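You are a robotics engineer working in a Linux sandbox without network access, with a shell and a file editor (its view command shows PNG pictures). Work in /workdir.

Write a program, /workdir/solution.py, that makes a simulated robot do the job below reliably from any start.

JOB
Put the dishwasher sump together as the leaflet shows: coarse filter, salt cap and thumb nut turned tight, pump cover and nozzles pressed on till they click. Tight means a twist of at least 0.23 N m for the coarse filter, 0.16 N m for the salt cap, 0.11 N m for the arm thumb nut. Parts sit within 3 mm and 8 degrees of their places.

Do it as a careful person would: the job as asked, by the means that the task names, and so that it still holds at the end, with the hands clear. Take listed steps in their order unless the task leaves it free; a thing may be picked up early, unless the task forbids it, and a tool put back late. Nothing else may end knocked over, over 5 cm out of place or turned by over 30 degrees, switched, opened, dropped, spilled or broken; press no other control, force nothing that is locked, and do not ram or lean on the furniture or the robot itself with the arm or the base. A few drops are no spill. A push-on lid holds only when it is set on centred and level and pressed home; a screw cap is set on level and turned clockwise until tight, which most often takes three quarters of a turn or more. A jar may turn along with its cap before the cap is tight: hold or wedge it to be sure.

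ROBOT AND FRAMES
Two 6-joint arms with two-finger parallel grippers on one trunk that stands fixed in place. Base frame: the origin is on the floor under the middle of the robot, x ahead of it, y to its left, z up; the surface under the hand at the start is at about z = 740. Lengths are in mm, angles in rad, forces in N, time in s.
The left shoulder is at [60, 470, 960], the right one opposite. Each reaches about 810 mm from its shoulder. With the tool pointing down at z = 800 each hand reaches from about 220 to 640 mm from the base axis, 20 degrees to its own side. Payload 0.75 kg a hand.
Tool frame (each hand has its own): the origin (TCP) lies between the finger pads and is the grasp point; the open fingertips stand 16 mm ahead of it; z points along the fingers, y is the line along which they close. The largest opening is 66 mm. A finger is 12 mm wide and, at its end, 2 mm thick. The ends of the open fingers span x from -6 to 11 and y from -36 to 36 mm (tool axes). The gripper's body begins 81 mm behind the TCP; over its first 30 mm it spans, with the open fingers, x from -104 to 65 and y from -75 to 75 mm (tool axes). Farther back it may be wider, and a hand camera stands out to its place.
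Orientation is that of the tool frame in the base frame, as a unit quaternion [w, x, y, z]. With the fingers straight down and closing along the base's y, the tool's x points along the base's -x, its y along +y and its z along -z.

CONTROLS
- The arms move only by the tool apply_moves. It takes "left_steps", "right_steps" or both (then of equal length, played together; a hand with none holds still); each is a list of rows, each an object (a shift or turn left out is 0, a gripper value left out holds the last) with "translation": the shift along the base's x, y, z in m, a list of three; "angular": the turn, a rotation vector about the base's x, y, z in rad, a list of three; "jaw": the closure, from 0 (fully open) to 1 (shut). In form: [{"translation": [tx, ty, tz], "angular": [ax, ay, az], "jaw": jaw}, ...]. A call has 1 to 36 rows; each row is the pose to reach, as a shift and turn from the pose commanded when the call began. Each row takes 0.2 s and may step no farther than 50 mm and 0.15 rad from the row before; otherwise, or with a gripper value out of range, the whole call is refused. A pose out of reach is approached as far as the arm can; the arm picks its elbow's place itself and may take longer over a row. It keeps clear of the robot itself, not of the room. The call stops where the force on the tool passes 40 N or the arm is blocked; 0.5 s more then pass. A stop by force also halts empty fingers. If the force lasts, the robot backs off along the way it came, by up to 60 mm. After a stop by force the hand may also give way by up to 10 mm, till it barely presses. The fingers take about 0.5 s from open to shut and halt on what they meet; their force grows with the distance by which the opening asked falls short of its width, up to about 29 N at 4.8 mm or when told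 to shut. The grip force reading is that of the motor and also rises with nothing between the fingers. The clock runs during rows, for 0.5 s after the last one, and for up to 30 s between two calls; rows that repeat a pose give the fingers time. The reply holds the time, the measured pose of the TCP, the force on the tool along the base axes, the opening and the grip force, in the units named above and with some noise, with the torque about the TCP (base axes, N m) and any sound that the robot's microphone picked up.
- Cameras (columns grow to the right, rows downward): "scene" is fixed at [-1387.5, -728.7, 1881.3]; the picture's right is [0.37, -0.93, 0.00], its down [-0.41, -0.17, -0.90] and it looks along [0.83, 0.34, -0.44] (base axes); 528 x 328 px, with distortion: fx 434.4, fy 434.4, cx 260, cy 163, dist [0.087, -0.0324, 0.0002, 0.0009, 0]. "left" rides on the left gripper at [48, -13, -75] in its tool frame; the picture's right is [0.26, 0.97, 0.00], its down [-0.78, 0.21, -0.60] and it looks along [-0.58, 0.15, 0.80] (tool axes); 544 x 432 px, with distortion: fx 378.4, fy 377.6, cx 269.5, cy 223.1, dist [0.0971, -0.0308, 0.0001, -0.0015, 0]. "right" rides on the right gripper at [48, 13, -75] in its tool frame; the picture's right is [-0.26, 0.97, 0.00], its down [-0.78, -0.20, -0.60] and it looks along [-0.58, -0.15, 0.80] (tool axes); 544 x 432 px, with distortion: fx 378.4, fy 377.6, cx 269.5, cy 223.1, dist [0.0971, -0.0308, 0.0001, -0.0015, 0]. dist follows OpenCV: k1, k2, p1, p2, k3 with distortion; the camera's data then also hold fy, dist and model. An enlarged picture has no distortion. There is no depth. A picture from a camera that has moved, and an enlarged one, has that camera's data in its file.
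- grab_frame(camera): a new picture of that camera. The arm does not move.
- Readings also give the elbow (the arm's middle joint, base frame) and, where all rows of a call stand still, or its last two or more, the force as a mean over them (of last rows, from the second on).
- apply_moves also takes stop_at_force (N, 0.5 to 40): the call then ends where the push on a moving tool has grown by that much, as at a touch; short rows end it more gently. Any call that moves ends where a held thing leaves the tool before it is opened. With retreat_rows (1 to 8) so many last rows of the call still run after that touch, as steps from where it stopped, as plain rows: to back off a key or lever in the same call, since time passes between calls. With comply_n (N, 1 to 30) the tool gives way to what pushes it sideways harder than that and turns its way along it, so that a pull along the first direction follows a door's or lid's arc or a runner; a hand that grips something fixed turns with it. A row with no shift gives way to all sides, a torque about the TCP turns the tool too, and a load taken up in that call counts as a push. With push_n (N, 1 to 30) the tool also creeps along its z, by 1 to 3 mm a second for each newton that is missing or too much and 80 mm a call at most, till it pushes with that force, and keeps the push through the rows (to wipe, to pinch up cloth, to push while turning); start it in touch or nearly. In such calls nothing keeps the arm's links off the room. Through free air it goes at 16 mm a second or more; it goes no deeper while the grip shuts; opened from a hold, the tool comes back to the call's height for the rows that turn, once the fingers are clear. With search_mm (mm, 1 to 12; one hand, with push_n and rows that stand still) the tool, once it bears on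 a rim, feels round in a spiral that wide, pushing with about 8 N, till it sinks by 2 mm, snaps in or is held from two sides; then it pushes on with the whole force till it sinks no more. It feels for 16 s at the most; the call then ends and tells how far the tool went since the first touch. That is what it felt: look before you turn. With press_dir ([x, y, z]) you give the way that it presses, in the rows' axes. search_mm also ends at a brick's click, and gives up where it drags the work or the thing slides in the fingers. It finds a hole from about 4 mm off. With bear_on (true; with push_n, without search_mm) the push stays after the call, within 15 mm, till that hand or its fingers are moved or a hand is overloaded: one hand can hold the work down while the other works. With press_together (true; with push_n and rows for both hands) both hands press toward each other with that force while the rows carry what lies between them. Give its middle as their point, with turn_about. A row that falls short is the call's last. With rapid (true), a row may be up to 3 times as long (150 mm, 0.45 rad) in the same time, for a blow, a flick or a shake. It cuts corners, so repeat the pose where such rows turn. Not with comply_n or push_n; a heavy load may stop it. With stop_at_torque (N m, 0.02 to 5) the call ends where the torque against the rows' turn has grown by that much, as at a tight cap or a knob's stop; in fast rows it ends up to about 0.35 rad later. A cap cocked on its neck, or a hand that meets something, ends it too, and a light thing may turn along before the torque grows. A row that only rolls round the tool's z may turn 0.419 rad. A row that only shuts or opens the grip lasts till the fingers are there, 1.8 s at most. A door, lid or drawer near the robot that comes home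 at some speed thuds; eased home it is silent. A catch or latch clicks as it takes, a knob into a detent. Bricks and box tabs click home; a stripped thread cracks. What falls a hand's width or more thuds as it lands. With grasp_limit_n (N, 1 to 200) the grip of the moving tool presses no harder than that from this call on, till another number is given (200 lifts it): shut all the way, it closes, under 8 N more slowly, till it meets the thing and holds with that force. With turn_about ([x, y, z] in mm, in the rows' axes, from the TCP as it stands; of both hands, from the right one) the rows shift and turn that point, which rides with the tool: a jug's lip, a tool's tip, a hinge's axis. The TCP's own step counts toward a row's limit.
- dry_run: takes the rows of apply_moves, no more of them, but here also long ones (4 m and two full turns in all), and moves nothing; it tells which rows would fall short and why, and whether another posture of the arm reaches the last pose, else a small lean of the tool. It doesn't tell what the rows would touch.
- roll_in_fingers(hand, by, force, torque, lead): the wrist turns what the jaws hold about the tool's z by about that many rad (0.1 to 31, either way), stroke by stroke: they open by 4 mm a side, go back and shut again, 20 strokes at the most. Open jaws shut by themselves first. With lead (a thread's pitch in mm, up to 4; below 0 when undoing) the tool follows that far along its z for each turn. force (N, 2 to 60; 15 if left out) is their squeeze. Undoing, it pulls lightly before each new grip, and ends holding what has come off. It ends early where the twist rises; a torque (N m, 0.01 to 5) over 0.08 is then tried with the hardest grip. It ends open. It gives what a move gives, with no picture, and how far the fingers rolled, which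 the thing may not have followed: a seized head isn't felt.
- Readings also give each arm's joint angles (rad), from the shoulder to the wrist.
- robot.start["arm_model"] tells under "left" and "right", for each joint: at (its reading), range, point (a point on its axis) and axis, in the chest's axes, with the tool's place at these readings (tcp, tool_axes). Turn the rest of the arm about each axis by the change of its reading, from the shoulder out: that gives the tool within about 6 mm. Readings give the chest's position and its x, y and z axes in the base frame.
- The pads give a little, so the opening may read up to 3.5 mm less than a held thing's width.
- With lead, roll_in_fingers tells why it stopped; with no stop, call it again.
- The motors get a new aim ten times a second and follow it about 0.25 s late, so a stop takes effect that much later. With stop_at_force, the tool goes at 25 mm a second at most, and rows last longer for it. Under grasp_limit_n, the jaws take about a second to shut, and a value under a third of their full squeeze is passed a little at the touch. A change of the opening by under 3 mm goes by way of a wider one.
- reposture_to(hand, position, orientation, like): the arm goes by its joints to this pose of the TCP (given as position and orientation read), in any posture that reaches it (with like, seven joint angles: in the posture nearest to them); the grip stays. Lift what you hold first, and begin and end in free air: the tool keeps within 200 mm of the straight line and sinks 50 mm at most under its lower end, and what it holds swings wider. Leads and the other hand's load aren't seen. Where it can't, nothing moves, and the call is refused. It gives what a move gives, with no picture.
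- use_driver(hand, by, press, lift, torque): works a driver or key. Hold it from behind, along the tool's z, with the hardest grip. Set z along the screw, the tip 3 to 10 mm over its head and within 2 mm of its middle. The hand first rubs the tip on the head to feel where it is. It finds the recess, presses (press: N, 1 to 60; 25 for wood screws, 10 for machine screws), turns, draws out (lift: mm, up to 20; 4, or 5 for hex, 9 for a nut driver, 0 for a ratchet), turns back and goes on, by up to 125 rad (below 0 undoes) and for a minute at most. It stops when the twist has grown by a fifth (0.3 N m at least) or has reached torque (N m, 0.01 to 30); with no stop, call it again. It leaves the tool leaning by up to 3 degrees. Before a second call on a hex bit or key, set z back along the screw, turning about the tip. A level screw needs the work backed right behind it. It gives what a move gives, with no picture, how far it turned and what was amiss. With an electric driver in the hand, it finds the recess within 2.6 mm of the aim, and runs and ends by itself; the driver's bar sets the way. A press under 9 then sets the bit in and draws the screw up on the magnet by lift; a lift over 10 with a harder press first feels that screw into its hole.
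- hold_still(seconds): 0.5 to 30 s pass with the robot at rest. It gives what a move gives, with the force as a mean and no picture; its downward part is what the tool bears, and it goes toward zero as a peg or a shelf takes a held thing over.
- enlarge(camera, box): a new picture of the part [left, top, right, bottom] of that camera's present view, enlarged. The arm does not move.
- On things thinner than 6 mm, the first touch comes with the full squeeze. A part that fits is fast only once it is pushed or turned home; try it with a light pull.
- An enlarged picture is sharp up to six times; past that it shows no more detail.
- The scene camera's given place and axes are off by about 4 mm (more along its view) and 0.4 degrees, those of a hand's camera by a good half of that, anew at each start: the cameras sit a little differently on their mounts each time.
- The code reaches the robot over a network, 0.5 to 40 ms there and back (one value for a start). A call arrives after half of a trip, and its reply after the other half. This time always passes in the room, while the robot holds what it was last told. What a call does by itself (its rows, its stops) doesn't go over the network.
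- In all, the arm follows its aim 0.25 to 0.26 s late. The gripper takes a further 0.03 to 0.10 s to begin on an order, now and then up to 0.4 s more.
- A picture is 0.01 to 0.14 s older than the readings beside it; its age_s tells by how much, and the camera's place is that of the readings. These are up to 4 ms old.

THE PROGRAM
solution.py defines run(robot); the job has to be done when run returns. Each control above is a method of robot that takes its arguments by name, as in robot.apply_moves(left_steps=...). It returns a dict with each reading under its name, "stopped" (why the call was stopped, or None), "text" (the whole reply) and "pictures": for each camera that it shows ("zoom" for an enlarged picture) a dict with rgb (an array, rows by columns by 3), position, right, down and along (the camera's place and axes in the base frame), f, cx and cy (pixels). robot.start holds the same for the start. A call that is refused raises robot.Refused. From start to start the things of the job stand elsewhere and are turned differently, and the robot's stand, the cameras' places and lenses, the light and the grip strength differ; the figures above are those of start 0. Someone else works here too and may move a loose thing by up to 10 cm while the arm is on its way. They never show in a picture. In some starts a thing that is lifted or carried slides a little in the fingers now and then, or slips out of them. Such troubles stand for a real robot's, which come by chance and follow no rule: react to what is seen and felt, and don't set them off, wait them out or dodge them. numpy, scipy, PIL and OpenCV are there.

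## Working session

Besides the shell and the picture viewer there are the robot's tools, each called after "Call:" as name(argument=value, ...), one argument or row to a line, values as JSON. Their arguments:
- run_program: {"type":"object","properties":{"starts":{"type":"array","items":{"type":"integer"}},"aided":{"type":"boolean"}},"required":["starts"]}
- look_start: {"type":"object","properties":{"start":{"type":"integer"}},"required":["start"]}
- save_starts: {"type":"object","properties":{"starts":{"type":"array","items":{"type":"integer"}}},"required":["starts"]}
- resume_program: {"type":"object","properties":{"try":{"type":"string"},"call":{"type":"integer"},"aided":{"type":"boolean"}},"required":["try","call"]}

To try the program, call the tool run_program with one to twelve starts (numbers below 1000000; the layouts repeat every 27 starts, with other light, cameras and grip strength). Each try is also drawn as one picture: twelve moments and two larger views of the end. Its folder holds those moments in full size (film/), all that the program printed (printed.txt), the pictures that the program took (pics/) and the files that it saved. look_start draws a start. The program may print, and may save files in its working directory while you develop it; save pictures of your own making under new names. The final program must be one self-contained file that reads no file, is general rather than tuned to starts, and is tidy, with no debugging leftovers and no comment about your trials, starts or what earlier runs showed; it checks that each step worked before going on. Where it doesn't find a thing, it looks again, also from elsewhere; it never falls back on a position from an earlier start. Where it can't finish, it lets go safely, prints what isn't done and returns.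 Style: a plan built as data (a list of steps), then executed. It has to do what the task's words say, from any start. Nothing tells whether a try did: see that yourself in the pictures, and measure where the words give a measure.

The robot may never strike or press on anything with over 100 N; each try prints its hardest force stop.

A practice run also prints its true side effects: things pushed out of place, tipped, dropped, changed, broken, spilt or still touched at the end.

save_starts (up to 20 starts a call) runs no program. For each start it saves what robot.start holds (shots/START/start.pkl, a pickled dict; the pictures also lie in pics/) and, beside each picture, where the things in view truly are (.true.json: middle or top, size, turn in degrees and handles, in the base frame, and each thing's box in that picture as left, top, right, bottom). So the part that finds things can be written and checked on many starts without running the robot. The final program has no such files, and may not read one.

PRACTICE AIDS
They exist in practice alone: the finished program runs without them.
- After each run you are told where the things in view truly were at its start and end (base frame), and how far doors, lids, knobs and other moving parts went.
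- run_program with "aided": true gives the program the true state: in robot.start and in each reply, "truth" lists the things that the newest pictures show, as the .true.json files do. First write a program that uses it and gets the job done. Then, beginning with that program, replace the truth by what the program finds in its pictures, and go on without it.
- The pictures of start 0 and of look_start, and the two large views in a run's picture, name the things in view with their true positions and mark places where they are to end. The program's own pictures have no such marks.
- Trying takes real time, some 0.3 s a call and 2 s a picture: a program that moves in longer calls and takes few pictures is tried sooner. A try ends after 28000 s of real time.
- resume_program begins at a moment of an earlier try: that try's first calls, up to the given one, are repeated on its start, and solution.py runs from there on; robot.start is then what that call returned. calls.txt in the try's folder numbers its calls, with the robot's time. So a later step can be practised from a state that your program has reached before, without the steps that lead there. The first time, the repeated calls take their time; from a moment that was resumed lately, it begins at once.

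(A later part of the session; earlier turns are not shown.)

Call:
run_program(
  starts=[312,313,317,322,299,316,318,320,321,323,319,304],
  aided=true,
)

```text
start 312: the program ran to its end; ended at 1515 s after 1045 calls; force stops 0; side effects: none; picture: runs/039_start312/film.png
truly, at the start (base frame, mm): dishwasher sump middle [507.0, -78.0, 798.0], turned -92.0 degrees; sump seal middle [364.0, 149.0, 751.0], turned -62.0 degrees; flat screen middle [527.0, 155.0, 750.0], turned 93.0 degrees; fine filter middle [355.0, 51.0, 769.0], turned 13.0 degrees; spray arm middle [647.0, -96.0, 750.0], turned 91.0 degrees; coarse filter middle [650.0, -279.0, 773.0], turned 118.0 degrees; pump cover middle [474.0, -290.0, 756.0], turned -55.0 degrees; salt cap middle [358.0, -303.0, 750.0], turned 84.0 degrees; arm thumb nut middle [353.0, -74.0, 749.0], turned 57.0 degrees; orange nozzle middle [385.0, -6.0, 749.0], turned 175.0 degrees; blue nozzle middle [536.0, -297.0, 747.0], turned -74.0 degrees; yellow baby bottle middle [400.0, -405.0, 796.0], turned -90.0 degrees; seal rest middle [364.0, 149.0, 744.0], turned -62.0 degrees; green baby bottle middle [485.0, -405.0, 796.0], turned -90.0 degrees; pink baby bottle middle [570.0, -405.0, 796.0], turned -90.0 degrees; trap cup middle [393.0, 267.0, 764.0], turned -90.0 degrees
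truly, at the end (base frame, mm): dishwasher sump middle [490.0, -83.0, 798.0], turned -93.0 degrees; flat screen middle [494.0, -16.0, 800.0], turned -93.0 degrees; bearing ring middle [524.0, -95.0, 828.0], turned 102.0 degrees; spray arm middle [523.0, -95.0, 842.0], turned 91.0 degrees; coarse filter middle [485.0, -15.0, 795.0], turned -39.0 degrees; pump cover middle [446.0, -91.0, 802.0], turned -37.0 degrees; salt cap middle [454.0, -168.0, 798.0], turned 62.0 degrees; arm thumb nut middle [524.0, -95.0, 855.0], turned 56.0 degrees; blue nozzle middle [523.0, -35.0, 853.0], turned 143.0 degrees; orange nozzle middle [522.0, 11.0, 855.0], turned 175.0 degrees; orange nozzle middle [525.0, -200.0, 855.0], turned -88.0 degrees; yellow baby bottle middle [400.0, -405.0, 796.0], turned -90.0 degrees; upturned half bowl middle [460.0, 485.0, 793.0], turned -90.0 degrees; dip tube middle [395.0, 347.0, 774.0], turned -90.0 degrees; outlet pipe middle [310.0, 305.0, 777.0], turned -90.0 degrees; bottle teat middle [315.0, -468.0, 758.0], turned -90.0 degrees
The sump is put together.
calls 1046 min 49 cpu 239 MB 262 troubles ['the flat screen is not where it was']

start 313: the program ran to its end; ended at 1995 s after 1392 calls; force stops 0; side effects: none; picture: runs/039_start313/film.png
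truly, at the start (base frame, mm): dishwasher sump middle [612.0, -102.0, 798.0], turned 96.0 degrees; sump seal middle [506.0, 109.0, 751.0], turned -82.0 degrees; flat screen middle [633.0, 96.0, 750.0], turned -91.0 degrees; fine filter middle [331.0, 156.0, 769.0], turned -4.0 degrees; pump impeller middle [468.0, -106.0, 753.0], turned -135.0 degrees; bearing ring middle [485.0, -309.0, 744.0], turned 78.0 degrees; spray arm middle [394.0, -87.0, 750.0], turned -95.0 degrees; coarse filter middle [710.0, -381.0, 773.0], turned -21.0 degrees; pump cover middle [568.0, -320.0, 756.0], turned 142.0 degrees; salt cap middle [384.0, -312.0, 750.0], turned -80.0 degrees; arm thumb nut middle [367.0, -387.0, 749.0], turned 145.0 degrees; blue nozzle middle [428.0, 112.0, 747.0], turned 168.0 degrees; orange nozzle middle [650.0, -333.0, 749.0], turned 68.0 degrees; blue nozzle middle [470.0, 26.0, 747.0], turned 144.0 degrees; orange nozzle middle [640.0, -380.0, 749.0], turned -80.0 degrees; yellow baby bottle middle [450.0, -455.0, 796.0], turned -90.0 degrees
truly, at the end (base frame, mm): dishwasher sump middle [591.0, -109.0, 798.0], turned 87.0 degrees; sump seal middle [595.0, -177.0, 788.0], turned -137.0 degrees; flat screen middle [587.0, -176.0, 800.0], turned 86.0 degrees; fine filter middle [595.0, -177.0, 779.0], turned -49.0 degrees; spray arm middle [558.0, -97.0, 842.0], turned -90.0 degrees; coarse filter middle [595.0, -177.0, 795.0], turned 169.0 degrees; pump cover middle [636.0, -102.0, 802.0], turned 150.0 degrees; salt cap middle [628.0, -25.0, 798.0], turned 70.0 degrees; arm thumb nut middle [558.0, -97.0, 855.0], turned -50.0 degrees; orange nozzle middle [558.0, -203.0, 855.0], turned -90.0 degrees; yellow baby bottle middle [450.0, -455.0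, 796.0], turned -90.0 degrees; bottle teat middle [365.0, -450.0, 758.0], turned -90.0 degrees; bottle teat middle [365.0, -518.0, 758.0], turned -90.0 degrees; upturned half bowl middle [510.0, 435.0, 793.0], turned -90.0 degrees; green baby bottle middle [535.0, -455.0, 796.0], turned -90.0 degrees; bottle teat middle [365.0, -586.0, 758.0], turned -90.0 degrees
The sump is put together.
calls 1393 min 64 cpu 321 MB 258 troubles ["the right hand doesn't reach"]

start 317: the program ran to its end; ended at 441 s after 200 calls; force stops 0; side effects: none; picture: runs/039_start317/film.png
truly, at the start (base frame, mm): dishwasher sump middle [636.0, -64.0, 798.0], turned -93.0 degrees; sump seal middle [468.0, 166.0, 751.0], turned -89.0 degrees; flat screen middle [657.0, 152.0, 750.0], turned 110.0 degrees; fine filter middle [385.0, 204.0, 769.0], turned -26.0 degrees; pump impeller middle [739.0, -356.0, 753.0], turned -86.0 degrees; bearing ring middle [677.0, -222.0, 744.0], turned -160.0 degrees; spray arm middle [410.0, -55.0, 750.0], turned -90.0 degrees; coarse filter middle [671.0, -322.0, 773.0], turned 88.0 degrees; pump cover middle [544.0, -286.0, 756.0], turned -65.0 degrees; salt cap middle [422.0, -297.0, 750.0], turned 66.0 degrees; arm thumb nut middle [345.0, -58.0, 749.0], turned -43.0 degrees; blue nozzle middle [503.0, -131.0, 747.0], turned 179.0 degrees; orange nozzle middle [485.0, 106.0, 749.0], turned 28.0 degrees; blue nozzle middle [457.0, -35.0, 747.0], turned -96.0 degrees; orange nozzle middle [516.0, -203.0, 749.0], turned -147.0 degrees; seal rest middle [468.0, 166.0, 744.0], turned -89.0 degrees
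truly, at the end (base frame, mm): dishwasher sump middle [636.0, -64.0, 798.0], turned -92.0 degrees; sump seal middle [632.0, 5.0, 788.0], turned 179.0 degrees; flat screen middle [657.0, 152.0, 750.0], turned 110.0 degrees; pump impeller middle [592.0, -72.0, 799.0], turned 11.0 degrees; bearing ring middle [677.0, -222.0, 744.0], turned -160.0 degrees; spray arm middle [410.0, -55.0, 750.0], turned -90.0 degrees; coarse filter middle [504.0, -73.0, 773.0], turned 111.0 degrees; pump cover middle [544.0, -286.0, 756.0], turned -65.0 degrees; salt cap middle [422.0, -297.0, 750.0], turned 66.0 degrees; arm thumb nut middle [345.0, -58.0, 749.0], turned -43.0 degrees; blue nozzle middle [503.0, -131.0, 747.0], turned 179.0 degrees; orange nozzle middle [516.0, -203.0, 749.0], turned -147.0 degrees; yellow baby bottle middle [500.0, -405.0, 796.0], turned -90.0 degrees; outlet pipe middle [410.0, 305.0, 777.0], turned -90.0 degrees; bottle teat middle [415.0, -400.0, 758.0], turned -90.0 degrees; bottle teat middle [415.0, -468.0, 758.0], turned -90.0 degrees
Not done: flat screen, pump cover, fine filter, salt cap, bearing ring, coarse filter, spray arm, thumb nut, blue nozzle, blue nozzle, orange nozzle, orange nozzle (no hand can bring the flat screen to its place).
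calls 201 min 27 cpu 422 MB 262 troubles ['no hand can bring the flat screen to its place', 'no hand can bring the flat screen to its place', 'no hand can bring the flat screen to its place', 'the coarse filter is not where it was', 'no hand can bring the flat screen to its place', 'no hand can bring the flat screen to its place', 'no hand can bring the flat screen to its place', 'no hand can bring the flat screen to its place', 'no hand can bring the flat screen to its place', 'no hand can bring the flat screen to its place']

start 322: the program ran to its end; ended at 1763 s after 1131 calls; force stops 0; side effects: none; picture: runs/039_start322/film.png
truly, at the start (base frame, mm): dishwasher sump middle [510.0, -9.0, 798.0], turned -79.0 degrees; sump seal middle [402.0, 217.0, 751.0], turned -86.0 degrees; flat screen middle [555.0, 206.0, 750.0], turned 115.0 degrees; fine filter middle [317.0, 204.0, 769.0], turned 76.0 degrees; pump impeller middle [374.0, -259.0, 753.0], turned -95.0 degrees; bearing ring middle [262.0, -354.0, 744.0], turned -110.0 degrees; spray arm middle [295.0, 5.0, 750.0], turned -86.0 degrees; coarse filter middle [601.0, -242.0, 773.0], turned 18.0 degrees; pump cover middle [288.0, -196.0, 756.0], turned 168.0 degrees; salt cap middle [491.0, -278.0, 750.0], turned -90.0 degrees; arm thumb nut middle [403.0, -189.0, 749.0], turned 94.0 degrees; blue nozzle middle [381.0, 23.0, 747.0], turned -65.0 degrees; orange nozzle middle [637.0, 97.0, 749.0], turned -88.0 degrees; blue nozzle middle [646.0, 45.0, 747.0], turned -45.0 degrees; orange nozzle middle [648.0, -61.0, 749.0], turned 141.0 degrees; seal rest middle [402.0, 217.0, 744.0], turned -86.0 degrees
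truly, at the end (base frame, mm): dishwasher sump middle [485.0, 20.0, 798.0], turned -73.0 degrees; flat screen middle [466.0, 85.0, 800.0], turned -73.0 degrees; fine filter middle [458.0, 82.0, 779.0], turned 82.0 degrees; spray arm middle [521.0, 21.0, 842.0], turned -74.0 degrees; coarse filter middle [458.0, 83.0, 795.0], turned -130.0 degrees; pump cover middle [446.0, -2.0, 802.0], turned 176.0 degrees; salt cap middle [480.0, -72.0, 798.0], turned -93.0 degrees; arm thumb nut middle [521.0, 20.0, 855.0], turned -22.0 degrees; blue nozzle middle [505.0, 78.0, 853.0], turned -119.0 degrees; orange nozzle middle [549.0, -81.0, 855.0], turned -110.0 degrees; blue nozzle middle [537.0, -37.0, 853.0], turned -48.0 degrees; orange nozzle middle [492.0, 123.0, 855.0], turned 168.0 degrees; yellow baby bottle middle [400.0, -355.0, 796.0], turned -90.0 degrees; outlet pipe middle [310.0, 355.0, 777.0], turned -90.0 degrees; dip tube middle [395.0, 397.0, 774.0], turned -90.0 degrees; bottle teat middle [315.0, -418.0, 758.0], turned -90.0 degrees
The sump is put together.
calls 1132 min 57 cpu 365 MB 259 troubles ['the flat screen is not where it was', "the left hand doesn't reach"]

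start 299: the program ran to its end; ended at 1584 s after 1069 calls; force stops 0; side effects: none; picture: runs/039_start299/film.png
truly, at the start (base frame, mm): dishwasher sump middle [521.0, -18.0, 798.0], turned -91.0 degrees; sump seal middle [362.0, 111.0, 751.0], turned -101.0 degrees; flat screen middle [524.0, 194.0, 750.0], turned -168.0 degrees; fine filter middle [291.0, 223.0, 769.0], turned 5.0 degrees; pump impeller middle [642.0, 34.0, 753.0], turned -89.0 degrees; bearing ring middle [377.0, -249.0, 744.0], turned 154.0 degrees; spray arm middle [297.0, -70.0, 750.0], turned -88.0 degrees; coarse filter middle [639.0, -230.0, 773.0], turned 1.0 degrees; pump cover middle [523.0, -215.0, 756.0], turned 129.0 degrees; salt cap middle [388.0, 27.0, 750.0], turned -84.0 degrees; arm thumb nut middle [262.0, -282.0, 749.0], turned 22.0 degrees; blue nozzle middle [391.0, 203.0, 747.0], turned 45.0 degrees; orange nozzle middle [401.0, -96.0, 749.0], turned 135.0 degrees; blue nozzle middle [328.0, -275.0, 747.0], turned -88.0 degrees; orange nozzle middle [429.0, -168.0, 749.0], turned 36.0 degrees; seal rest middle [362.0, 111.0, 744.0], turned -101.0 degrees
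truly, at the end (base frame, mm): dishwasher sump middle [512.0, -25.0, 798.0], turned -94.0 degrees; flat screen middle [518.0, 42.0, 800.0], turned -94.0 degrees; fine filter middle [509.0, 44.0, 779.0], turned 13.0 degrees; bearing ring middle [546.0, -37.0, 828.0], turned 0.0 degrees; spray arm middle [545.0, -37.0, 842.0], turned -94.0 degrees; coarse filter middle [509.0, 44.0, 795.0], turned -172.0 degrees; pump cover middle [468.0, -31.0, 802.0], turned 144.0 degrees; salt cap middle [474.0, -108.0, 798.0], turned -81.0 degrees; arm thumb nut middle [545.0, -37.0, 855.0], turned -124.0 degrees; blue nozzle middle [550.0, 23.0, 853.0], turned -160.0 degrees; orange nozzle middle [553.0, 68.0, 855.0], turned 130.0 degrees; orange nozzle middle [538.0, -143.0, 855.0], turned 26.0 degrees; yellow baby bottle middle [400.0, -355.0, 796.0], turned -90.0 degrees; outlet pipe middle [310.0, 355.0, 777.0], turned -90.0 degrees; dip tube middle [395.0, 397.0, 774.0], turned -90.0 degrees; bottle teat middle [315.0, -418.0, 758.0], turned -90.0 degrees
The sump is put together.
calls 1070 min 55 cpu 255 MB 261 troubles []

start 316: the program ran to its end; ended at 1604 s after 1075 calls; force stops 0; side effects: none; picture: runs/039_start316/film.png
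truly, at the start (base frame, mm): dishwasher sump middle [507.0, 160.0, 798.0], turned -90.0 degrees; sump seal middle [406.0, 337.0, 751.0], turned -96.0 degrees; flat screen middle [559.0, 364.0, 750.0], turned 110.0 degrees; fine filter middle [299.0, 331.0, 769.0], turned 58.0 degrees; pump impeller middle [549.0, -11.0, 753.0], turned 12.0 degrees; bearing ring middle [384.0, -136.0, 744.0], turned 127.0 degrees; spray arm middle [310.0, 145.0, 750.0], turned -90.0 degrees; coarse filter middle [684.0, -116.0, 773.0], turned 23.0 degrees; pump cover middle [496.0, -134.0, 756.0], turned -98.0 degrees; salt cap middle [438.0, -18.0, 750.0], turned -81.0 degrees; arm thumb nut middle [344.0, -71.0, 749.0], turned 120.0 degrees; blue nozzle middle [625.0, 244.0, 747.0], turned 91.0 degrees; orange nozzle middle [342.0, -16.0, 749.0], turned 153.0 degrees; blue nozzle middle [374.0, 238.0, 747.0], turned -28.0 degrees; orange nozzle middle [337.0, -136.0, 749.0], turned 53.0 degrees; yellow baby bottle middle [400.0, -205.0, 796.0], turned -90.0 degrees
truly, at the end (base frame, mm): dishwasher sump middle [504.0, 163.0, 798.0], turned -93.0 degrees; flat screen middle [507.0, 231.0, 800.0], turned -93.0 degrees; fine filter middle [499.0, 232.0, 779.0], turned 55.0 degrees; spray arm middle [537.0, 152.0, 842.0], turned -92.0 degrees; coarse filter middle [499.0, 232.0, 795.0], turned -88.0 degrees; pump cover middle [459.0, 155.0, 803.0], turned 22.0 degrees; salt cap middle [468.0, 79.0, 798.0], turned -43.0 degrees; arm thumb nut middle [537.0, 152.0, 855.0], turned -33.0 degrees; blue nozzle middle [535.0, 92.0, 853.0], turned 141.0 degrees; orange nozzle middle [541.0, 258.0, 855.0], turned -179.0 degrees; blue nozzle middle [539.0, 212.0, 853.0], turned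 -18.0 degrees; orange nozzle middle [534.0, 46.0, 855.0], turned 82.0 degrees; outlet pipe middle [310.0, 505.0, 777.0], turned -90.0 degrees; trap cup middle [393.0, 467.0, 764.0], turned -90.0 degrees; vent insert middle [315.0, -425.0, 749.0], turned -90.0 degrees; dip tube middle [395.0, 547.0, 774.0], turned -90.0 degrees
The sump is put together.
calls 1076 min 54 cpu 231 MB 263 troubles ['the impeller is not where it was']

start 318: the program ran to its end; ended at 1492 s after 1038 calls; force stops 0; side effects: none; picture: runs/039_start318/film.png
truly, at the start (base frame, mm): dishwasher sump middle [540.0, -80.0, 798.0], turned -88.0 degrees; sump seal middle [413.0, 179.0, 751.0], turned -99.0 degrees; flat screen middle [544.0, 133.0, 750.0], turned -73.0 degrees; fine filter middle [396.0, 52.0, 769.0], turned -123.0 degrees; pump impeller middle [478.0, -242.0, 753.0], turned -91.0 degrees; bearing ring middle [372.0, -64.0, 744.0], turned 73.0 degrees; spray arm middle [290.0, -32.0, 750.0], turned 88.0 degrees; coarse filter middle [571.0, -323.0, 773.0], turned 172.0 degrees; pump cover middle [689.0, -350.0, 756.0], turned 178.0 degrees; salt cap middle [389.0, -208.0, 750.0], turned -53.0 degrees; arm thumb nut middle [293.0, -264.0, 749.0], turned 52.0 degrees; orange nozzle middle [338.0, 244.0, 749.0], turned 17.0 degrees; orange nozzle middle [369.0, -308.0, 749.0], turned 136.0 degrees; trap cup middle [393.0, 267.0, 764.0], turned -90.0 degrees; seal rest middle [413.0, 179.0, 744.0], turned -99.0 degrees; outlet pipe middle [310.0, 305.0, 777.0], turned -90.0 degrees
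truly, at the end (base frame, mm): dishwasher sump middle [535.0, -83.0, 798.0], turned -90.0 degrees; flat screen middle [536.0, -15.0, 800.0], turned -89.0 degrees; bearing ring middle [569.0, -93.0, 828.0], turned 66.0 degrees; spray arm middle [570.0, -92.0, 842.0], turned 93.0 degrees; coarse filter middle [527.0, -15.0, 795.0], turned 53.0 degrees; pump cover middle [491.0, -93.0, 802.0], turned -151.0 degrees; salt cap middle [503.0, -169.0, 798.0], turned -62.0 degrees; arm thumb nut middle [569.0, -93.0, 855.0], turned -89.0 degrees; orange nozzle middle [564.0, 13.0, 855.0], turned -90.0 degrees; blue nozzle middle [567.0, -32.0, 853.0], turned 172.0 degrees; orange nozzle middle [575.0, -198.0, 855.0], turned 101.0 degrees; yellow baby bottle middle [400.0, -405.0, 796.0], turned -90.0 degrees; upturned half bowl middle [460.0, 485.0, 793.0], turned -90.0 degrees; dip tube middle [395.0, 347.0, 774.0], turned -90.0 degrees; outlet pipe middle [310.0, 305.0, 777.0], turned -90.0 degrees; bottle teat middle [315.0, -400.0, 758.0], turned -90.0 degrees
The sump is put together.
calls 1039 min 50 cpu 207 MB 271 troubles []

start 320: the program ran to its end; ended at 731 s after 363 calls; force stops 0; side effects: none; picture: runs/039_start320/film.png
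truly, at the start (base frame, mm): dishwasher sump middle [550.0, 32.0, 798.0], turned -85.0 degrees; sump seal middle [375.0, 191.0, 751.0], turned -58.0 degrees; flat screen middle [574.0, 258.0, 750.0], turned -77.0 degrees; fine filter middle [287.0, 131.0, 769.0], turned 152.0 degrees; pump impeller middle [342.0, 36.0, 753.0], turned -144.0 degrees; bearing ring middle [263.0, -251.0, 744.0], turned -165.0 degrees; spray arm middle [278.0, -51.0, 750.0], turned 88.0 degrees; coarse filter middle [536.0, -147.0, 773.0], turned -120.0 degrees; pump cover middle [664.0, -177.0, 756.0], turned 143.0 degrees; salt cap middle [406.0, -134.0, 750.0], turned -179.0 degrees; arm thumb nut middle [318.0, -227.0, 749.0], turned 27.0 degrees; blue nozzle middle [472.0, 208.0, 747.0], turned -145.0 degrees; orange nozzle middle [409.0, -198.0, 749.0], turned -39.0 degrees; blue nozzle middle [373.0, 282.0, 747.0], turned 153.0 degrees; orange nozzle middle [391.0, 38.0, 749.0], turned 77.0 degrees; seal rest middle [375.0, 191.0, 744.0], turned -58.0 degrees
truly, at the end (base frame, mm): dishwasher sump middle [550.0, 32.0, 798.0], turned -85.0 degrees; sump seal middle [536.0, 99.0, 788.0], turned -64.0 degrees; flat screen middle [553.0, 122.0, 808.0], turned -96.0 degrees; fine filter middle [287.0, 131.0, 769.0], turned 152.0 degrees; pump impeller middle [507.0, 18.0, 799.0], turned -125.0 degrees; bearing ring middle [263.0, -251.0, 744.0], turned -165.0 degrees; spray arm middle [278.0, -51.0, 750.0], turned 88.0 degrees; coarse filter middle [536.0, -147.0, 773.0], turned -120.0 degrees; pump cover middle [664.0, -177.0, 756.0], turned 143.0 degrees; salt cap middle [406.0, -134.0, 750.0], turned -179.0 degrees; arm thumb nut middle [318.0, -227.0, 749.0], turned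 27.0 degrees; orange nozzle middle [409.0, -198.0, 749.0], turned -39.0 degrees; orange nozzle middle [441.0, 7.0, 749.0], turned 86.0 degrees; outlet pipe middle [310.0, 405.0, 777.0], turned -90.0 degrees; dip tube middle [395.0, 447.0, 774.0], turned -90.0 degrees; trap cup middle [393.0, 367.0, 764.0], turned -90.0 degrees
Not done: flat screen, pump cover, fine filter, salt cap, bearing ring, coarse filter, spray arm, thumb nut, blue nozzle, blue nozzle, orange nozzle, orange nozzle (no hand can bring the flat screen to its place).
calls 364 min 25 cpu 224 MB 261 troubles ['the flat screen is not where it was', 'the flat screen is not to be found', 'no hand can bring the flat screen to its place', 'no hand can bring the flat screen to its place', 'no hand can bring the flat screen to its place', 'no hand can bring the flat screen to its place']

start 321: the program ran to its end; ended at 1571 s after 1078 calls; force stops 0; side effects: none; picture: runs/039_start321/film.png
truly, at the start (base frame, mm): dishwasher sump middle [544.0, 45.0, 798.0], turned -96.0 degrees; sump seal middle [385.0, 275.0, 751.0], turned -80.0 degrees; flat screen middle [548.0, 236.0, 750.0], turned -88.0 degrees; fine filter middle [308.0, 319.0, 769.0], turned 1.0 degrees; pump impeller middle [646.0, -148.0, 753.0], turned 133.0 degrees; bearing ring middle [326.0, -165.0, 744.0], turned -14.0 degrees; spray arm middle [341.0, 69.0, 750.0], turned -104.0 degrees; coarse filter middle [286.0, -230.0, 773.0], turned -20.0 degrees; pump cover middle [577.0, -166.0, 756.0], turned 94.0 degrees; salt cap middle [410.0, -192.0, 750.0], turned -88.0 degrees; arm thumb nut middle [492.0, -148.0, 749.0], turned -151.0 degrees; blue nozzle middle [424.0, -121.0, 747.0], turned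 -10.0 degrees; orange nozzle middle [428.0, -67.0, 749.0], turned -25.0 degrees; orange nozzle middle [430.0, -11.0, 749.0], turned 139.0 degrees; seal rest middle [385.0, 275.0, 744.0], turned -80.0 degrees; trap cup middle [393.0, 367.0, 764.0], turned -90.0 degrees
truly, at the end (base frame, mm): dishwasher sump middle [533.0, 54.0, 798.0], turned -94.0 degrees; flat screen middle [539.0, 121.0, 800.0], turned -94.0 degrees; bearing ring middle [567.0, 41.0, 828.0], turned 24.0 degrees; spray arm middle [567.0, 42.0, 842.0], turned -94.0 degrees; coarse filter middle [531.0, 122.0, 795.0], turned 178.0 degrees; pump cover middle [489.0, 47.0, 802.0], turned 119.0 degrees; salt cap middle [495.0, -30.0, 798.0], turned -103.0 degrees; arm thumb nut middle [567.0, 41.0, 855.0], turned -78.0 degrees; blue nozzle middle [563.0, -18.0, 853.0], turned -13.0 degrees; orange nozzle middle [560.0, -64.0, 855.0], turned -39.0 degrees; blue nozzle middle [571.0, 101.0, 853.0], turned -79.0 degrees; orange nozzle middle [574.0, 147.0, 855.0], turned 114.0 degrees; outlet pipe middle [310.0, 405.0, 777.0], turned -90.0 degrees; dip tube middle [395.0, 447.0, 774.0], turned -90.0 degrees; yellow baby bottle middle [400.0, -305.0, 796.0], turned -90.0 degrees; trap cup middle [393.0, 367.0, 764.0], turned -90.0 degrees
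The sump is put together.
calls 1079 min 50 cpu 206 MB 259 troubles []

start 323: the program ran to its end; ended at 1614 s after 1106 calls; force stops 0; side effects: none; picture: runs/039_start323/film.png
truly, at the start (base frame, mm): dishwasher sump middle [548.0, 56.0, 798.0], turned -90.0 degrees; sump seal middle [407.0, 201.0, 751.0], turned -94.0 degrees; flat screen middle [555.0, 241.0, 750.0], turned -94.0 degrees; fine filter middle [321.0, 287.0, 769.0], turned -166.0 degrees; pump impeller middle [322.0, -241.0, 753.0], turned -65.0 degrees; bearing ring middle [397.0, -48.0, 744.0], turned 142.0 degrees; spray arm middle [323.0, 75.0, 750.0], turned -91.0 degrees; coarse filter middle [624.0, -124.0, 773.0], turned 38.0 degrees; pump cover middle [396.0, 111.0, 756.0], turned 172.0 degrees; salt cap middle [477.0, -175.0, 750.0], turned 82.0 degrees; arm thumb nut middle [401.0, -153.0, 749.0], turned 117.0 degrees; blue nozzle middle [278.0, -81.0, 747.0], turned 138.0 degrees; orange nozzle middle [454.0, 331.0, 749.0], turned -117.0 degrees; orange nozzle middle [312.0, -189.0, 749.0], turned 0.0 degrees; trap cup middle [393.0, 367.0, 764.0], turned -90.0 degrees; outlet pipe middle [310.0, 405.0, 777.0], turned -90.0 degrees
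truly, at the end (base frame, mm): dishwasher sump middle [535.0, 63.0, 798.0], turned -90.0 degrees; flat screen middle [535.0, 131.0, 800.0], turned -90.0 degrees; fine filter middle [527.0, 131.0, 779.0], turned -166.0 degrees; spray arm middle [569.0, 54.0, 842.0], turned 88.0 degrees; coarse filter middle [527.0, 131.0, 795.0], turned -107.0 degrees; pump cover middle [492.0, 53.0, 802.0], turned 172.0 degrees; salt cap middle [504.0, -23.0, 798.0], turned 93.0 degrees; arm thumb nut middle [570.0, 54.0, 855.0], turned 155.0 degrees; blue nozzle middle [572.0, 114.0, 853.0], turned 180.0 degrees; orange nozzle middle [574.0, 159.0, 855.0], turned 154.0 degrees; outlet pipe middle [310.0, 405.0, 777.0], turned -90.0 degrees; dip tube middle [395.0, 447.0, 774.0], turned -90.0 degrees; trap cup middle [393.0, 367.0, 764.0], turned -90.0 degrees; yellow baby bottle middle [400.0, -305.0, 796.0], turned -90.0 degrees; bottle teat middle [315.0, -436.0, 758.0], turned -90.0 degrees; bottle teat middle [315.0, -368.0, 758.0], turned -90.0 degrees
The sump is put together.
calls 1107 min 52 cpu 210 MB 261 troubles ['the orange nozzle is not where it was']

start 319: the program ran to its end; ended at 1529 s after 1035 calls; force stops 0; side effects: none; picture: runs/039_start319/film.png
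truly, at the start (base frame, mm): dishwasher sump middle [525.0, -65.0, 798.0], turned -90.0 degrees; sump seal middle [415.0, 159.0, 751.0], turned -65.0 degrees; flat screen middle [579.0, 148.0, 750.0], turned -35.0 degrees; fine filter middle [304.0, 220.0, 769.0], turned 8.0 degrees; pump impeller middle [691.0, -340.0, 753.0], turned 81.0 degrees; bearing ring middle [340.0, -320.0, 744.0], turned -26.0 degrees; spray arm middle [310.0, -55.0, 750.0], turned -90.0 degrees; coarse filter middle [632.0, -248.0, 773.0], turned 48.0 degrees; pump cover middle [472.0, -258.0, 756.0], turned -54.0 degrees; salt cap middle [341.0, -241.0, 750.0], turned 129.0 degrees; arm thumb nut middle [275.0, -346.0, 749.0], turned 101.0 degrees; blue nozzle middle [369.0, -1.0, 747.0], turned -29.0 degrees; orange nozzle middle [640.0, -81.0, 749.0], turned -146.0 degrees; blue nozzle middle [356.0, 63.0, 747.0], turned -142.0 degrees; orange nozzle middle [265.0, -105.0, 749.0], turned 33.0 degrees; seal rest middle [415.0, 159.0, 744.0], turned -65.0 degrees
truly, at the end (base frame, mm): dishwasher sump middle [494.0, -72.0, 798.0], turned -90.0 degrees; flat screen middle [495.0, -4.0, 800.0], turned -91.0 degrees; fine filter middle [486.0, -5.0, 779.0], turned 7.0 degrees; bearing ring middle [528.0, -82.0, 828.0], turned 15.0 degrees; spray arm middle [528.0, -82.0, 842.0], turned -88.0 degrees; coarse filter middle [487.0, -4.0, 795.0], turned -119.0 degrees; pump cover middle [450.0, -82.0, 802.0], turned -34.0 degrees; salt cap middle [462.0, -158.0, 798.0], turned 128.0 degrees; arm thumb nut middle [528.0, -82.0, 855.0], turned -73.0 degrees; orange nozzle middle [524.0, 24.0, 855.0], turned -94.0 degrees; blue nozzle middle [526.0, -22.0, 853.0], turned -161.0 degrees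; orange nozzle middle [533.0, -187.0, 855.0], turned 3.0 degrees; yellow baby bottle middle [400.0, -405.0, 796.0], turned -90.0 degrees; upturned half bowl middle [460.0, 485.0, 793.0], turned -90.0 degrees; dip tube middle [395.0, 347.0, 774.0], turned -90.0 degrees; outlet pipe middle [310.0, 305.0, 777.0], turned -90.0 degrees
The sump is put together.
calls 1036 min 53 cpu 247 MB 271 troubles []

start 304: the program ran to its end; ended at 1580 s after 1099 calls; force stops 0; side effects: none; picture: runs/039_start304/film.png
truly, at the start (base frame, mm): dishwasher sump middle [532.0, 83.0, 798.0], turned -96.0 degrees; sump seal middle [402.0, 296.0, 751.0], turned -74.0 degrees; flat screen middle [564.0, 273.0, 750.0], turned -87.0 degrees; fine filter middle [309.0, 368.0, 769.0], turned 157.0 degrees; pump impeller middle [395.0, -84.0, 753.0], turned -96.0 degrees; bearing ring middle [320.0, -71.0, 744.0], turned 74.0 degrees; spray arm middle [280.0, 196.0, 750.0], turned -79.0 degrees; coarse filter middle [662.0, -181.0, 773.0], turned 68.0 degrees; pump cover middle [398.0, -182.0, 756.0], turned -155.0 degrees; salt cap middle [383.0, 56.0, 750.0], turned -139.0 degrees; arm thumb nut middle [380.0, -20.0, 749.0], turned -53.0 degrees; blue nozzle middle [404.0, 216.0, 747.0], turned -77.0 degrees; orange nozzle middle [476.0, -79.0, 749.0], turned -148.0 degrees; blue nozzle middle [568.0, -97.0, 747.0], turned -88.0 degrees; orange nozzle middle [301.0, -183.0, 749.0], turned -68.0 degrees; trap cup middle [393.0, 417.0, 764.0], turned -90.0 degrees
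truly, at the end (base frame, mm): dishwasher sump middle [524.0, 92.0, 798.0], turned -99.0 degrees; flat screen middle [535.0, 158.0, 800.0], turned -99.0 degrees; spray arm middle [556.0, 76.0, 842.0], turned 81.0 degrees; coarse filter middle [527.0, 160.0, 795.0], turned -47.0 degrees; pump cover middle [479.0, 89.0, 802.0], turned 6.0 degrees; salt cap middle [479.0, 12.0, 798.0], turned -138.0 degrees; arm thumb nut middle [556.0, 76.0, 855.0], turned -25.0 degrees; blue nozzle middle [547.0, 17.0, 853.0], turned 153.0 degrees; orange nozzle middle [540.0, -28.0, 855.0], turned -145.0 degrees; blue nozzle middle [566.0, 135.0, 853.0], turned -48.0 degrees; orange nozzle middle [573.0, 180.0, 855.0], turned -17.0 degrees; outlet pipe middle [310.0, 455.0, 777.0], turned -90.0 degrees; trap cup middle [393.0, 417.0, 764.0], turned -90.0 degrees; dip tube middle [395.0, 497.0, 774.0], turned -90.0 degrees; vent insert middle [315.0, -475.0, 749.0], turned -90.0 degrees; trap body middle [485.0, 461.0, 777.0], turned -90.0 degrees
The sump is put together.
calls 1100 min 51 cpu 211 MB 273 troubles []
```

```bash
cd /workdir && wc -l src/*.py && ls && ls runs 2>/dev/null | tail -5; cat dev/t.sh
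```

```text
   202 src/a_geom.py
   177 src/b_view.py
    57 src/c_arm.py
    98 src/d_parts.py
    92 src/e_world.py
   234 src/f_hand.py
   155 src/g_eyes.py
    70 src/h_room.py
   123 src/i_work.py
   171 src/j_route.py
   233 src/k_skills.py
   322 src/l_find.py
   328 src/w_plan.py
  2262 total
dev
lay.png
lay.py
m.png
m2.png
mk.sh
mont.py
pics
runs
shots
solution.py
src
src_v1
src_v2
src_v3
src_v4
src_v5
src_v6
src_v7
start0
039_start319
039_start320
039_start321
039_start322
039_start323
#!/bin/bash
# t.sh run pattern [width]
grep -E "$2" /workdir/runs/$1/trace.txt | grep -v "head pan" | sed -E 's/ +/ /g; s/\[ /[/g; s/ \]/]/g' | cut -c1-${3:-170}
```

```bash
cd /workdir && cat src/w_plan.py
```

```text
# ---------------------------------------------------------------- the plan

@dataclass(frozen=True)
class Step:
    part: str
    grip: Grip
    base: str           # what it goes on
    seat: tuple         # where its foot comes to rest in the base
    entry: float        # how far over the seat its foot is when it first meets the base
    leeway: float = 4   # how far over the seat it may come to a halt
    click: bool = False
    twist: float = 0.0  # N m, for a part that is turned tight


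TAB_WAYS = (0, math.pi, *(side * math.pi / 2 + swing for side in (-1, 1) for swing in (-0.35, -0.2, 0, 0.2, 0.35)))
HUB_WAYS = tuple(side + swing for side in (-math.pi, 0) for swing in (-0.45, -0.22, 0, 0.22, 0.45))
BLADE_GRIPS = tuple(Grip((0, width), 3, 0, (side * x, 0), (0, math.pi), 2 * math.pi, cost=4)
                    for x, width in ((38, 30), (82, 26)) for side in (-1, 1))
HUB = Grip((37.4,), 3, 6, (0, 0), HUB_WAYS, math.pi, BLADE_GRIPS)
SUMP_GRIPS = (Grip((43,), DECK + 2.5, at=PUMP_WELL), Grip((52,), DECK + 2.5, at=FILTER_NECK), Grip((47.6,), DECK + 3, at=SALT_NECK))

PLAN = [
    Step("seal", Grip((61,), -1), "sump", (*FILTER_NECK, DECK), 10.5, leeway=5.5),
    Step("impeller", Grip((12.6,), 14, 19), "sump", (*PUMP_WELL, DECK), 15.4),
    Step("flat screen", Grip((32, 8), 6, 10, (10, 42), TAB_WAYS, 2 * math.pi), "sump", (-68, 0, 50.2), 6.6, leeway=2),
    Step("pump cover", Grip((50.8,), 12, 21), "sump", (*PUMP_WELL, DECK), 10, leeway=2, click=True),
    Step("fine filter", Grip((45.6,), 50), "sump", (*FILTER_NECK, 10), 46.5),
    Step("salt cap", Grip((56.4,), 5, 10), "sump", (*SALT_NECK, 56.3), 5.4, leeway=2, twist=0.16),
    Step("bearing ring", Grip((27.6,), 2, 3), "sump", (*SPINDLE, 84), 32.3),
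    Step("coarse filter", Grip((51.2,), 44), "sump", (*FILTER_NECK, 26.2), 41.8, leeway=2, twist=0.23),
    Step("spray arm", HUB, "sump", (*SPINDLE, 93), 23.3),
    Step("thumb nut", Grip((29.6,), 6, 8), "sump", (*SPINDLE, 116.4), 0, leeway=2, twist=0.11),
    Step("blue nozzle", Grip((16,), 3, 6), "spray arm", (INNER_PEG, 0, BLADE), 6.5, click=True),
    Step("blue nozzle", Grip((16,), 3, 6), "spray arm", (-INNER_PEG, 0, BLADE), 6.5, click=True),
    Step("orange nozzle", Grip((16,), 4, 10), "spray arm", (OUTER_PEG, 0, BLADE), 6.5, click=True),
    Step("orange nozzle", Grip((16,), 4, 10), "spray arm", (-OUTER_PEG, 0, BLADE), 6.5, click=True),
]


class Job:
    """Carries the plan out."""

    def __init__(self, robot):
        self.cell = Cell(robot)
        self.eyes, self.skills = self.cell.eyes, Skills(self.cell)
        self.finder = Finder(self.cell, sorted(["sump"] + [step.part for step in PLAN], key=list(LOOKS).index))
        self.fitted, self.threaded, self.lost, self.trouble = {}, {}, {}, None

    def loose(self, name):
        return [thing for thing in self.eyes.named(name) if thing not in self.fitted.values()]

    def seats(self, sump):
        """The pose of each step's part when all are on a sump at this pose."""
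        bases, seats = {"sump": sump}, {}
        for step in PLAN:
            seats[step] = bases[step.part] = bases[step.base] @ pose(step.seat)
        return seats

    def router(self, grip, *without):
        return Router(self.cell.hands, self.cell.room(*without), grip)

    def parts(self):
        """The loose parts, each with a step that uses it."""
        return {thing: step for step in PLAN for thing in self.loose(step.part)}

    def prospect(self, sump, frame, parts):
        """How well all seats, and these parts, could be reached with the sump at this pose."""
        room, merits = Room(self.cell.fixed, [(sump.shape, frame)]), []
        for step, seat in self.seats(frame).items():
            router = Router(self.cell.hands, room, step.grip)
            merits.append(router.best(router.seat_ratings(seat, step.entry)))
            if step.twist:
                leg = router.best_stroke(seat)
                merits.append(EASY + 25 * ((-leg.yaw if leg else 0) - 1.3))
        merits += [Router(self.cell.hands, room, step.grip).ease(thing.pose()) for thing, step in parts.items()]
        return np.clip(np.subtract(merits, EASY), HOPELESS, 0).sum()

    def in_way(self, shape, frames, margin):
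        """The loose parts that stand too near to a shape at these poses."""
        swept = Room(np.zeros_like(self.cell.fixed), [(shape, frame) for frame in frames])
        return [thing for thing in self.parts() if swept.gap(thing.shape, thing.pose()) < margin]

    def clear(self, shape, frames, things):
        """Set these parts aside, away from a shape at these poses."""
        try:
            self.finder.map_obstacles(kept=np.vstack([carry(frame, shape.relief) for frame in frames]))
            for thing in things:
                self.set_aside(thing)
        finally:
            self.finder.map_obstacles()

    def best_path(self, sump):
        """The poses along which it pays best to slide the sump, if it pays at all, and the parts in their way."""
        start, parts = sump.pose(), self.parts()
        room, now = self.cell.room(sump, *parts), self.prospect(sump, start, parts)
        best, gain = ([], []), 8
        for length, angle in itertools.product((20, 35, 50, 75), np.radians([180, 145, 215, 110, 250])):
            path, margin = [shifted(start, share * length * heading(angle)) for share in (1 / 3, 2 / 3, 1)], 6 + 0.1 * length
            hindering = self.in_way(sump.shape, path, margin)
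            cost = now + 0.1 * length + 5 * len(hindering)
            if -cost > gain and min(room.gap(sump.shape, frame) for frame in path) > margin:
                after = self.prospect(sump, path[-1], {thing: parts[thing] for thing in parts if thing not in hindering})
                if after - cost > gain:
                    best, gain = (path, hindering), after - cost
        trace("prospect", now=now, gain=gain, shift=(best[0][-1] - start)[:3, 3] if best[0] else None, hindering=[thing.name for thing in best[1]])
        return best

    def draw_near(self):
        """Pull the sump nearer where it, or a part behind it, is hard to reach."""
        sump, = self.eyes.named("sump")
        path, hindering = self.best_path(sump)
        if not path:
            return
        self.clear(sump.shape, path, hindering)
        shift, legs = (path[-1] - sump.pose())[:3, 3] * (1, 1, 0), []
        for router in map(self.router, SUMP_GRIPS):
            leg = router.leg(router.ratings(sump.pose()), router.ratings(path[-1]))
            lever = abs(np.cross(sump.pose()[:3, :2] @ leg.grip.at, unit(shift))[2])
            legs.append(replace(leg, merit=leg.merit - 0.15 * lever))
        if max(legs, key=MERIT).merit > HOPELESS:
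            self.skills.drag(sump, max(legs, key=MERIT), shift)

    def fetch(self):
        """Bring to the front the parts that would be hard to take once the sump is built up."""
        sump, = self.eyes.named("sump")
        built = [(sump.shape, sump.pose())]
        bare = Room(self.cell.fixed, built)
        for step, seat in self.seats(sump.pose()).items():
            routers = [Router(self.cell.hands, room, step.grip) for room in (bare, Room(self.cell.fixed, built))]
            for thing in self.loose(step.part):
                now, later = (router.ease(thing.pose()) for router in routers)
                if later < min(EASY, now - 3):
                    self.attempt(self.set_aside, thing, tries=3)
            built.append((SHAPES[step.part], seat))

    def make_room(self, thing):
        """Set aside the loose part that most hinders the taking of a thing. Tell whether there was one."""
        def ease(*without):
            return self.router(self.parts()[thing].grip, thing, *without).ease(thing.pose())

        near = [other for other in self.parts() if 0 < math.dist(other.pose()[:3, 3], thing.pose()[:3, 3]) < 230]
        now = ease()
        if now > HARD or ease(*near) <= now + 10:
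            return False
        other = max(near, key=lambda other: ease(other) - ease(*(third for third in near if third is not other)))
        trace("room", thing=thing, other=other, now=now)
        self.set_aside(other, patience=0)
        return True

    def make_way(self, thing, step, seat, now):
        """Clear small parts off the spots that would give a large part a better route. Tell whether there were any."""
        small = [other for other in self.parts() if other.shape.radius < LARGE < thing.shape.radius]
        leg = self.router(step.grip, thing, *small).first_leg(thing, seat, step.entry)
        hindering = [other for other in self.in_way(thing.shape, leg.spots, 25) if other in small]
        if not hindering or leg.merit <= now + 10 + 5 * len(hindering):
            return False
        trace("way", thing=thing, hindering=[other.name for other in hindering], merit=leg.merit)
        self.clear(thing.shape, leg.spots, hindering)
        return True

    def set_aside(self, thing, patience=2):
        """Carry a loose part to a free spot."""
        for _ in range(patience):
            if not self.make_room(thing):
                break
        (sump,), step = self.eyes.named("sump"), self.parts()[thing]
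        self.move(thing, self.router(step.grip, thing).first_leg(thing, self.seats(sump.pose())[step], step.entry, direct=False))

    def move(self, thing, leg):
        """Take a part, and set it down if the leg ends on a spot."""
        trace("route", thing=thing, leg=leg)
        if leg.merit < HOPELESS:
            raise Trouble(f"no hand can bring the {thing.name} to its place")
        self.skills.take(thing, leg)
        if leg.spots:
            self.skills.set_down(leg.hand, leg.spots[0] @ pose(yaw=leg.yaw))

    def bring(self, step, base):
        """Take the step's part, by way of the table if need be. Tell the part and how it is to be turned on its seat."""
        if not self.loose(step.part):
            self.finder.seek(next(thing for thing in self.finder.all if thing.name == step.part and thing not in self.eyes.things))
        for _ in range(7):
            seat = base.pose() @ pose(step.seat)
            legs = {thing: self.router(step.grip, thing).first_leg(thing, seat, step.entry) for thing in self.loose(step.part)}
            thing, leg = max(legs.items(), key=lambda option: option[1].merit)
            if leg.merit > HARD or not (self.make_room(thing) or self.make_way(thing, step, seat, leg.merit)):
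                self.move(thing, leg)
                if not leg.spots:
                    return thing, leg.yaw
        raise Trouble(f"no hand can bring the {step.part} to its place")

    def fit(self, step):
        """Set the step's part on its seat, make it fast and check that."""
        base, = self.eyes.named(step.base)
        thing, felt = self.threaded.get(step), True
        if step in self.fitted:
            return
        if step.base == "spray arm":
            self.square(math.radians(15))
            thing, yaw = self.bring(step, base)
            hand = thing.parent
            self.skills.plug(hand, step, base, yaw)
        elif thing not in self.eyes.things or thing.parent is not base:
            thing, yaw = self.bring(step, base)
            hand = thing.parent
            felt = self.skills.insert(hand, step, base, yaw) < 2 or step.twist > 0
        if step.twist:
            self.threaded[step] = thing
            hand = self.skills.tighten(thing, base, step.seat[:2], step.grip, step.twist)
        elif step.click:
            self.fitted[step] = thing
            self.skills.let_go(hand, base)
            thing.put(base, pose(step.seat), EXACT)
            return
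        else:
            self.skills.let_go(hand, base)
        self.confirm(hand, thing, base, step, felt)
        self.fitted[step] = thing

    def confirm(self, hand, thing, base, step, felt):
        """See that a part sits on its seat. Where it was felt to get there, only a clear sight speaks against that."""
        azimuth, tilt = yaw_of(hand.pose()) + math.pi, math.acos(min(1.0, -hand.pose()[2, 2]))
        for swing in (0, 0.9):
            self.cell.view(hand, thing, azimuth - math.copysign(swing, hand.joints[5]), tilt)
            if self.eyes.sight(hand, hand.look(), base, NUDGED) is False:
                raise Lost(base)
            picture = self.eyes.zoom(hand, thing)
            free = self.eyes.measure(hand, picture, thing, SLID)
            found = inverse(base.pose()) @ hand.camera.pose() @ free.frame
            seat = pose((*step.seat[:2], thing.frame[2, 3] if step.twist else step.seat[2]), yaw=yaw_of(found))
            thing.put(base, seat, EXACT)
            home = self.eyes.measure(hand, picture, thing, SLID / 4)
            off = twist_of(inverse(seat) @ found)
            trace("seated", thing=thing, free=free.share, off=deg(off), home=home.share, felt=bool(felt))
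            trace("truth", thing=thing)
            seen = max(free.share, home.share) > 0.35
            askew = (np.linalg.norm(off.reshape(2, 3), axis=1) > (2.8, 0.1)).any() and off[2] > -1.5
            if seen and not (askew and (not felt or free.share > max(0.8, home.share + 0.2))):
                return
        if seen:
            thing.put(base, found, SLID)
            raise Trouble(f"the {step.part} does not sit right")
        if not step.twist:
            raise Lost(thing)

    def find_arm(self, arm):
        """See how the spray arm has spun on the sump, from another side if need be."""
        for hand in sorted(self.cell.hands, key=lambda hand: math.dist(hand.pose()[:3, 3], arm.pose()[:3, 3])):
            self.cell.view(hand, arm)
            picture = hand.look()
            if self.eyes.sight(hand, picture, arm.parent, NUDGED) and self.eyes.sight_spun(hand, picture, arm):
                return
        raise Lost(arm.parent)

    def square(self, tolerance):
        """Turn the spray arm by its hub till it is in line with the sump."""
        arm, = self.eyes.named("spray arm")
        for _ in range(6):
            self.find_arm(arm)
            angle = -wrap(yaw_of(arm.frame), math.pi)
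            trace("square", angle=math.degrees(angle)); trace("truth", thing=arm)
            if abs(angle) < tolerance:
                return
            router = self.router(replace(HUB, period=2 * math.pi), arm, *self.eyes.named("thumb nut"))
            here = router.ratings(arm.pose())
            legs = {part: router.leg(here, router.ratings(arm.pose() @ pose(yaw=part))) for part in (angle, angle / 2)}
            part = max(legs, key=lambda part: legs[part].merit + 20 * part / angle)
            trace("swing", thing=arm, leg=legs[part])
            self.skills.swing(arm, legs[part], yaw_of(arm.frame) + part)
        raise Trouble("the spray arm does not stay in line with the sump")

    def attempt(self, action, *arguments, tries=6):
        """Try an action, each time with empty hands and with what got lost found again. Tell whether it worked."""
        for _ in range(tries):
            try:
                self.free_hands()
                for thing in list(self.lost):
                    self.finder.seek(thing, self.lost[thing])
                    del self.lost[thing]
                action(*arguments)
                return True
            except (Trouble, ValueError, self.cell.robot.Refused) as trouble:
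                trace("TROUBLE", what=str(trouble) if isinstance(trouble, Trouble) else __import__("traceback").format_exc()[-400:])
                self.trouble = trouble
                if isinstance(trouble, Lost) and trouble.thing not in self.fitted.values():
                    self.lost[trouble.thing] = trouble.thing.pose()[:3, 3]
        return False

    def free_hands(self):
        for hand in self.cell.hands:
            if hand.held and not hand.robbed:
                self.cell.rise(hand, 30)
                self.skills.put_away(hand)
            elif hand.held:
                self.skills.let_go(hand, self.eyes.table)
            elif not hand.opening:
                hand.grip(min(FULL_OPENING, hand.width + 14))
                self.cell.rise(hand, 30)

    def withdraw(self):
        for hand in self.cell.hands:
            self.cell.park(hand)

    def assemble(self):
        """Tell what could not be done."""
        if not self.attempt(self.finder.survey, tries=2):
            return [step.part for step in PLAN]
        self.attempt(self.draw_near, tries=3)
        self.fetch()
        return self.build(0)

    def build(self, first):
        for k, step in list(enumerate(PLAN))[first:]:
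            trace("step", job=self, k=k)
            if not self.attempt(self.fit, step):
                return [step.part for step in PLAN[k:]]
            for hand in self.cell.hands:
                hand.shunned.clear()
        return [] if self.attempt(self.square, math.radians(4)) else ["spray arm in line"]


def run(robot):
    job = Job(robot)
    undone = job.assemble()
    print(f"Not done: {', '.join(undone)} ({job.trouble})." if undone else "The sump is put together.")
    job.lost.clear()
    job.attempt(job.withdraw)
```

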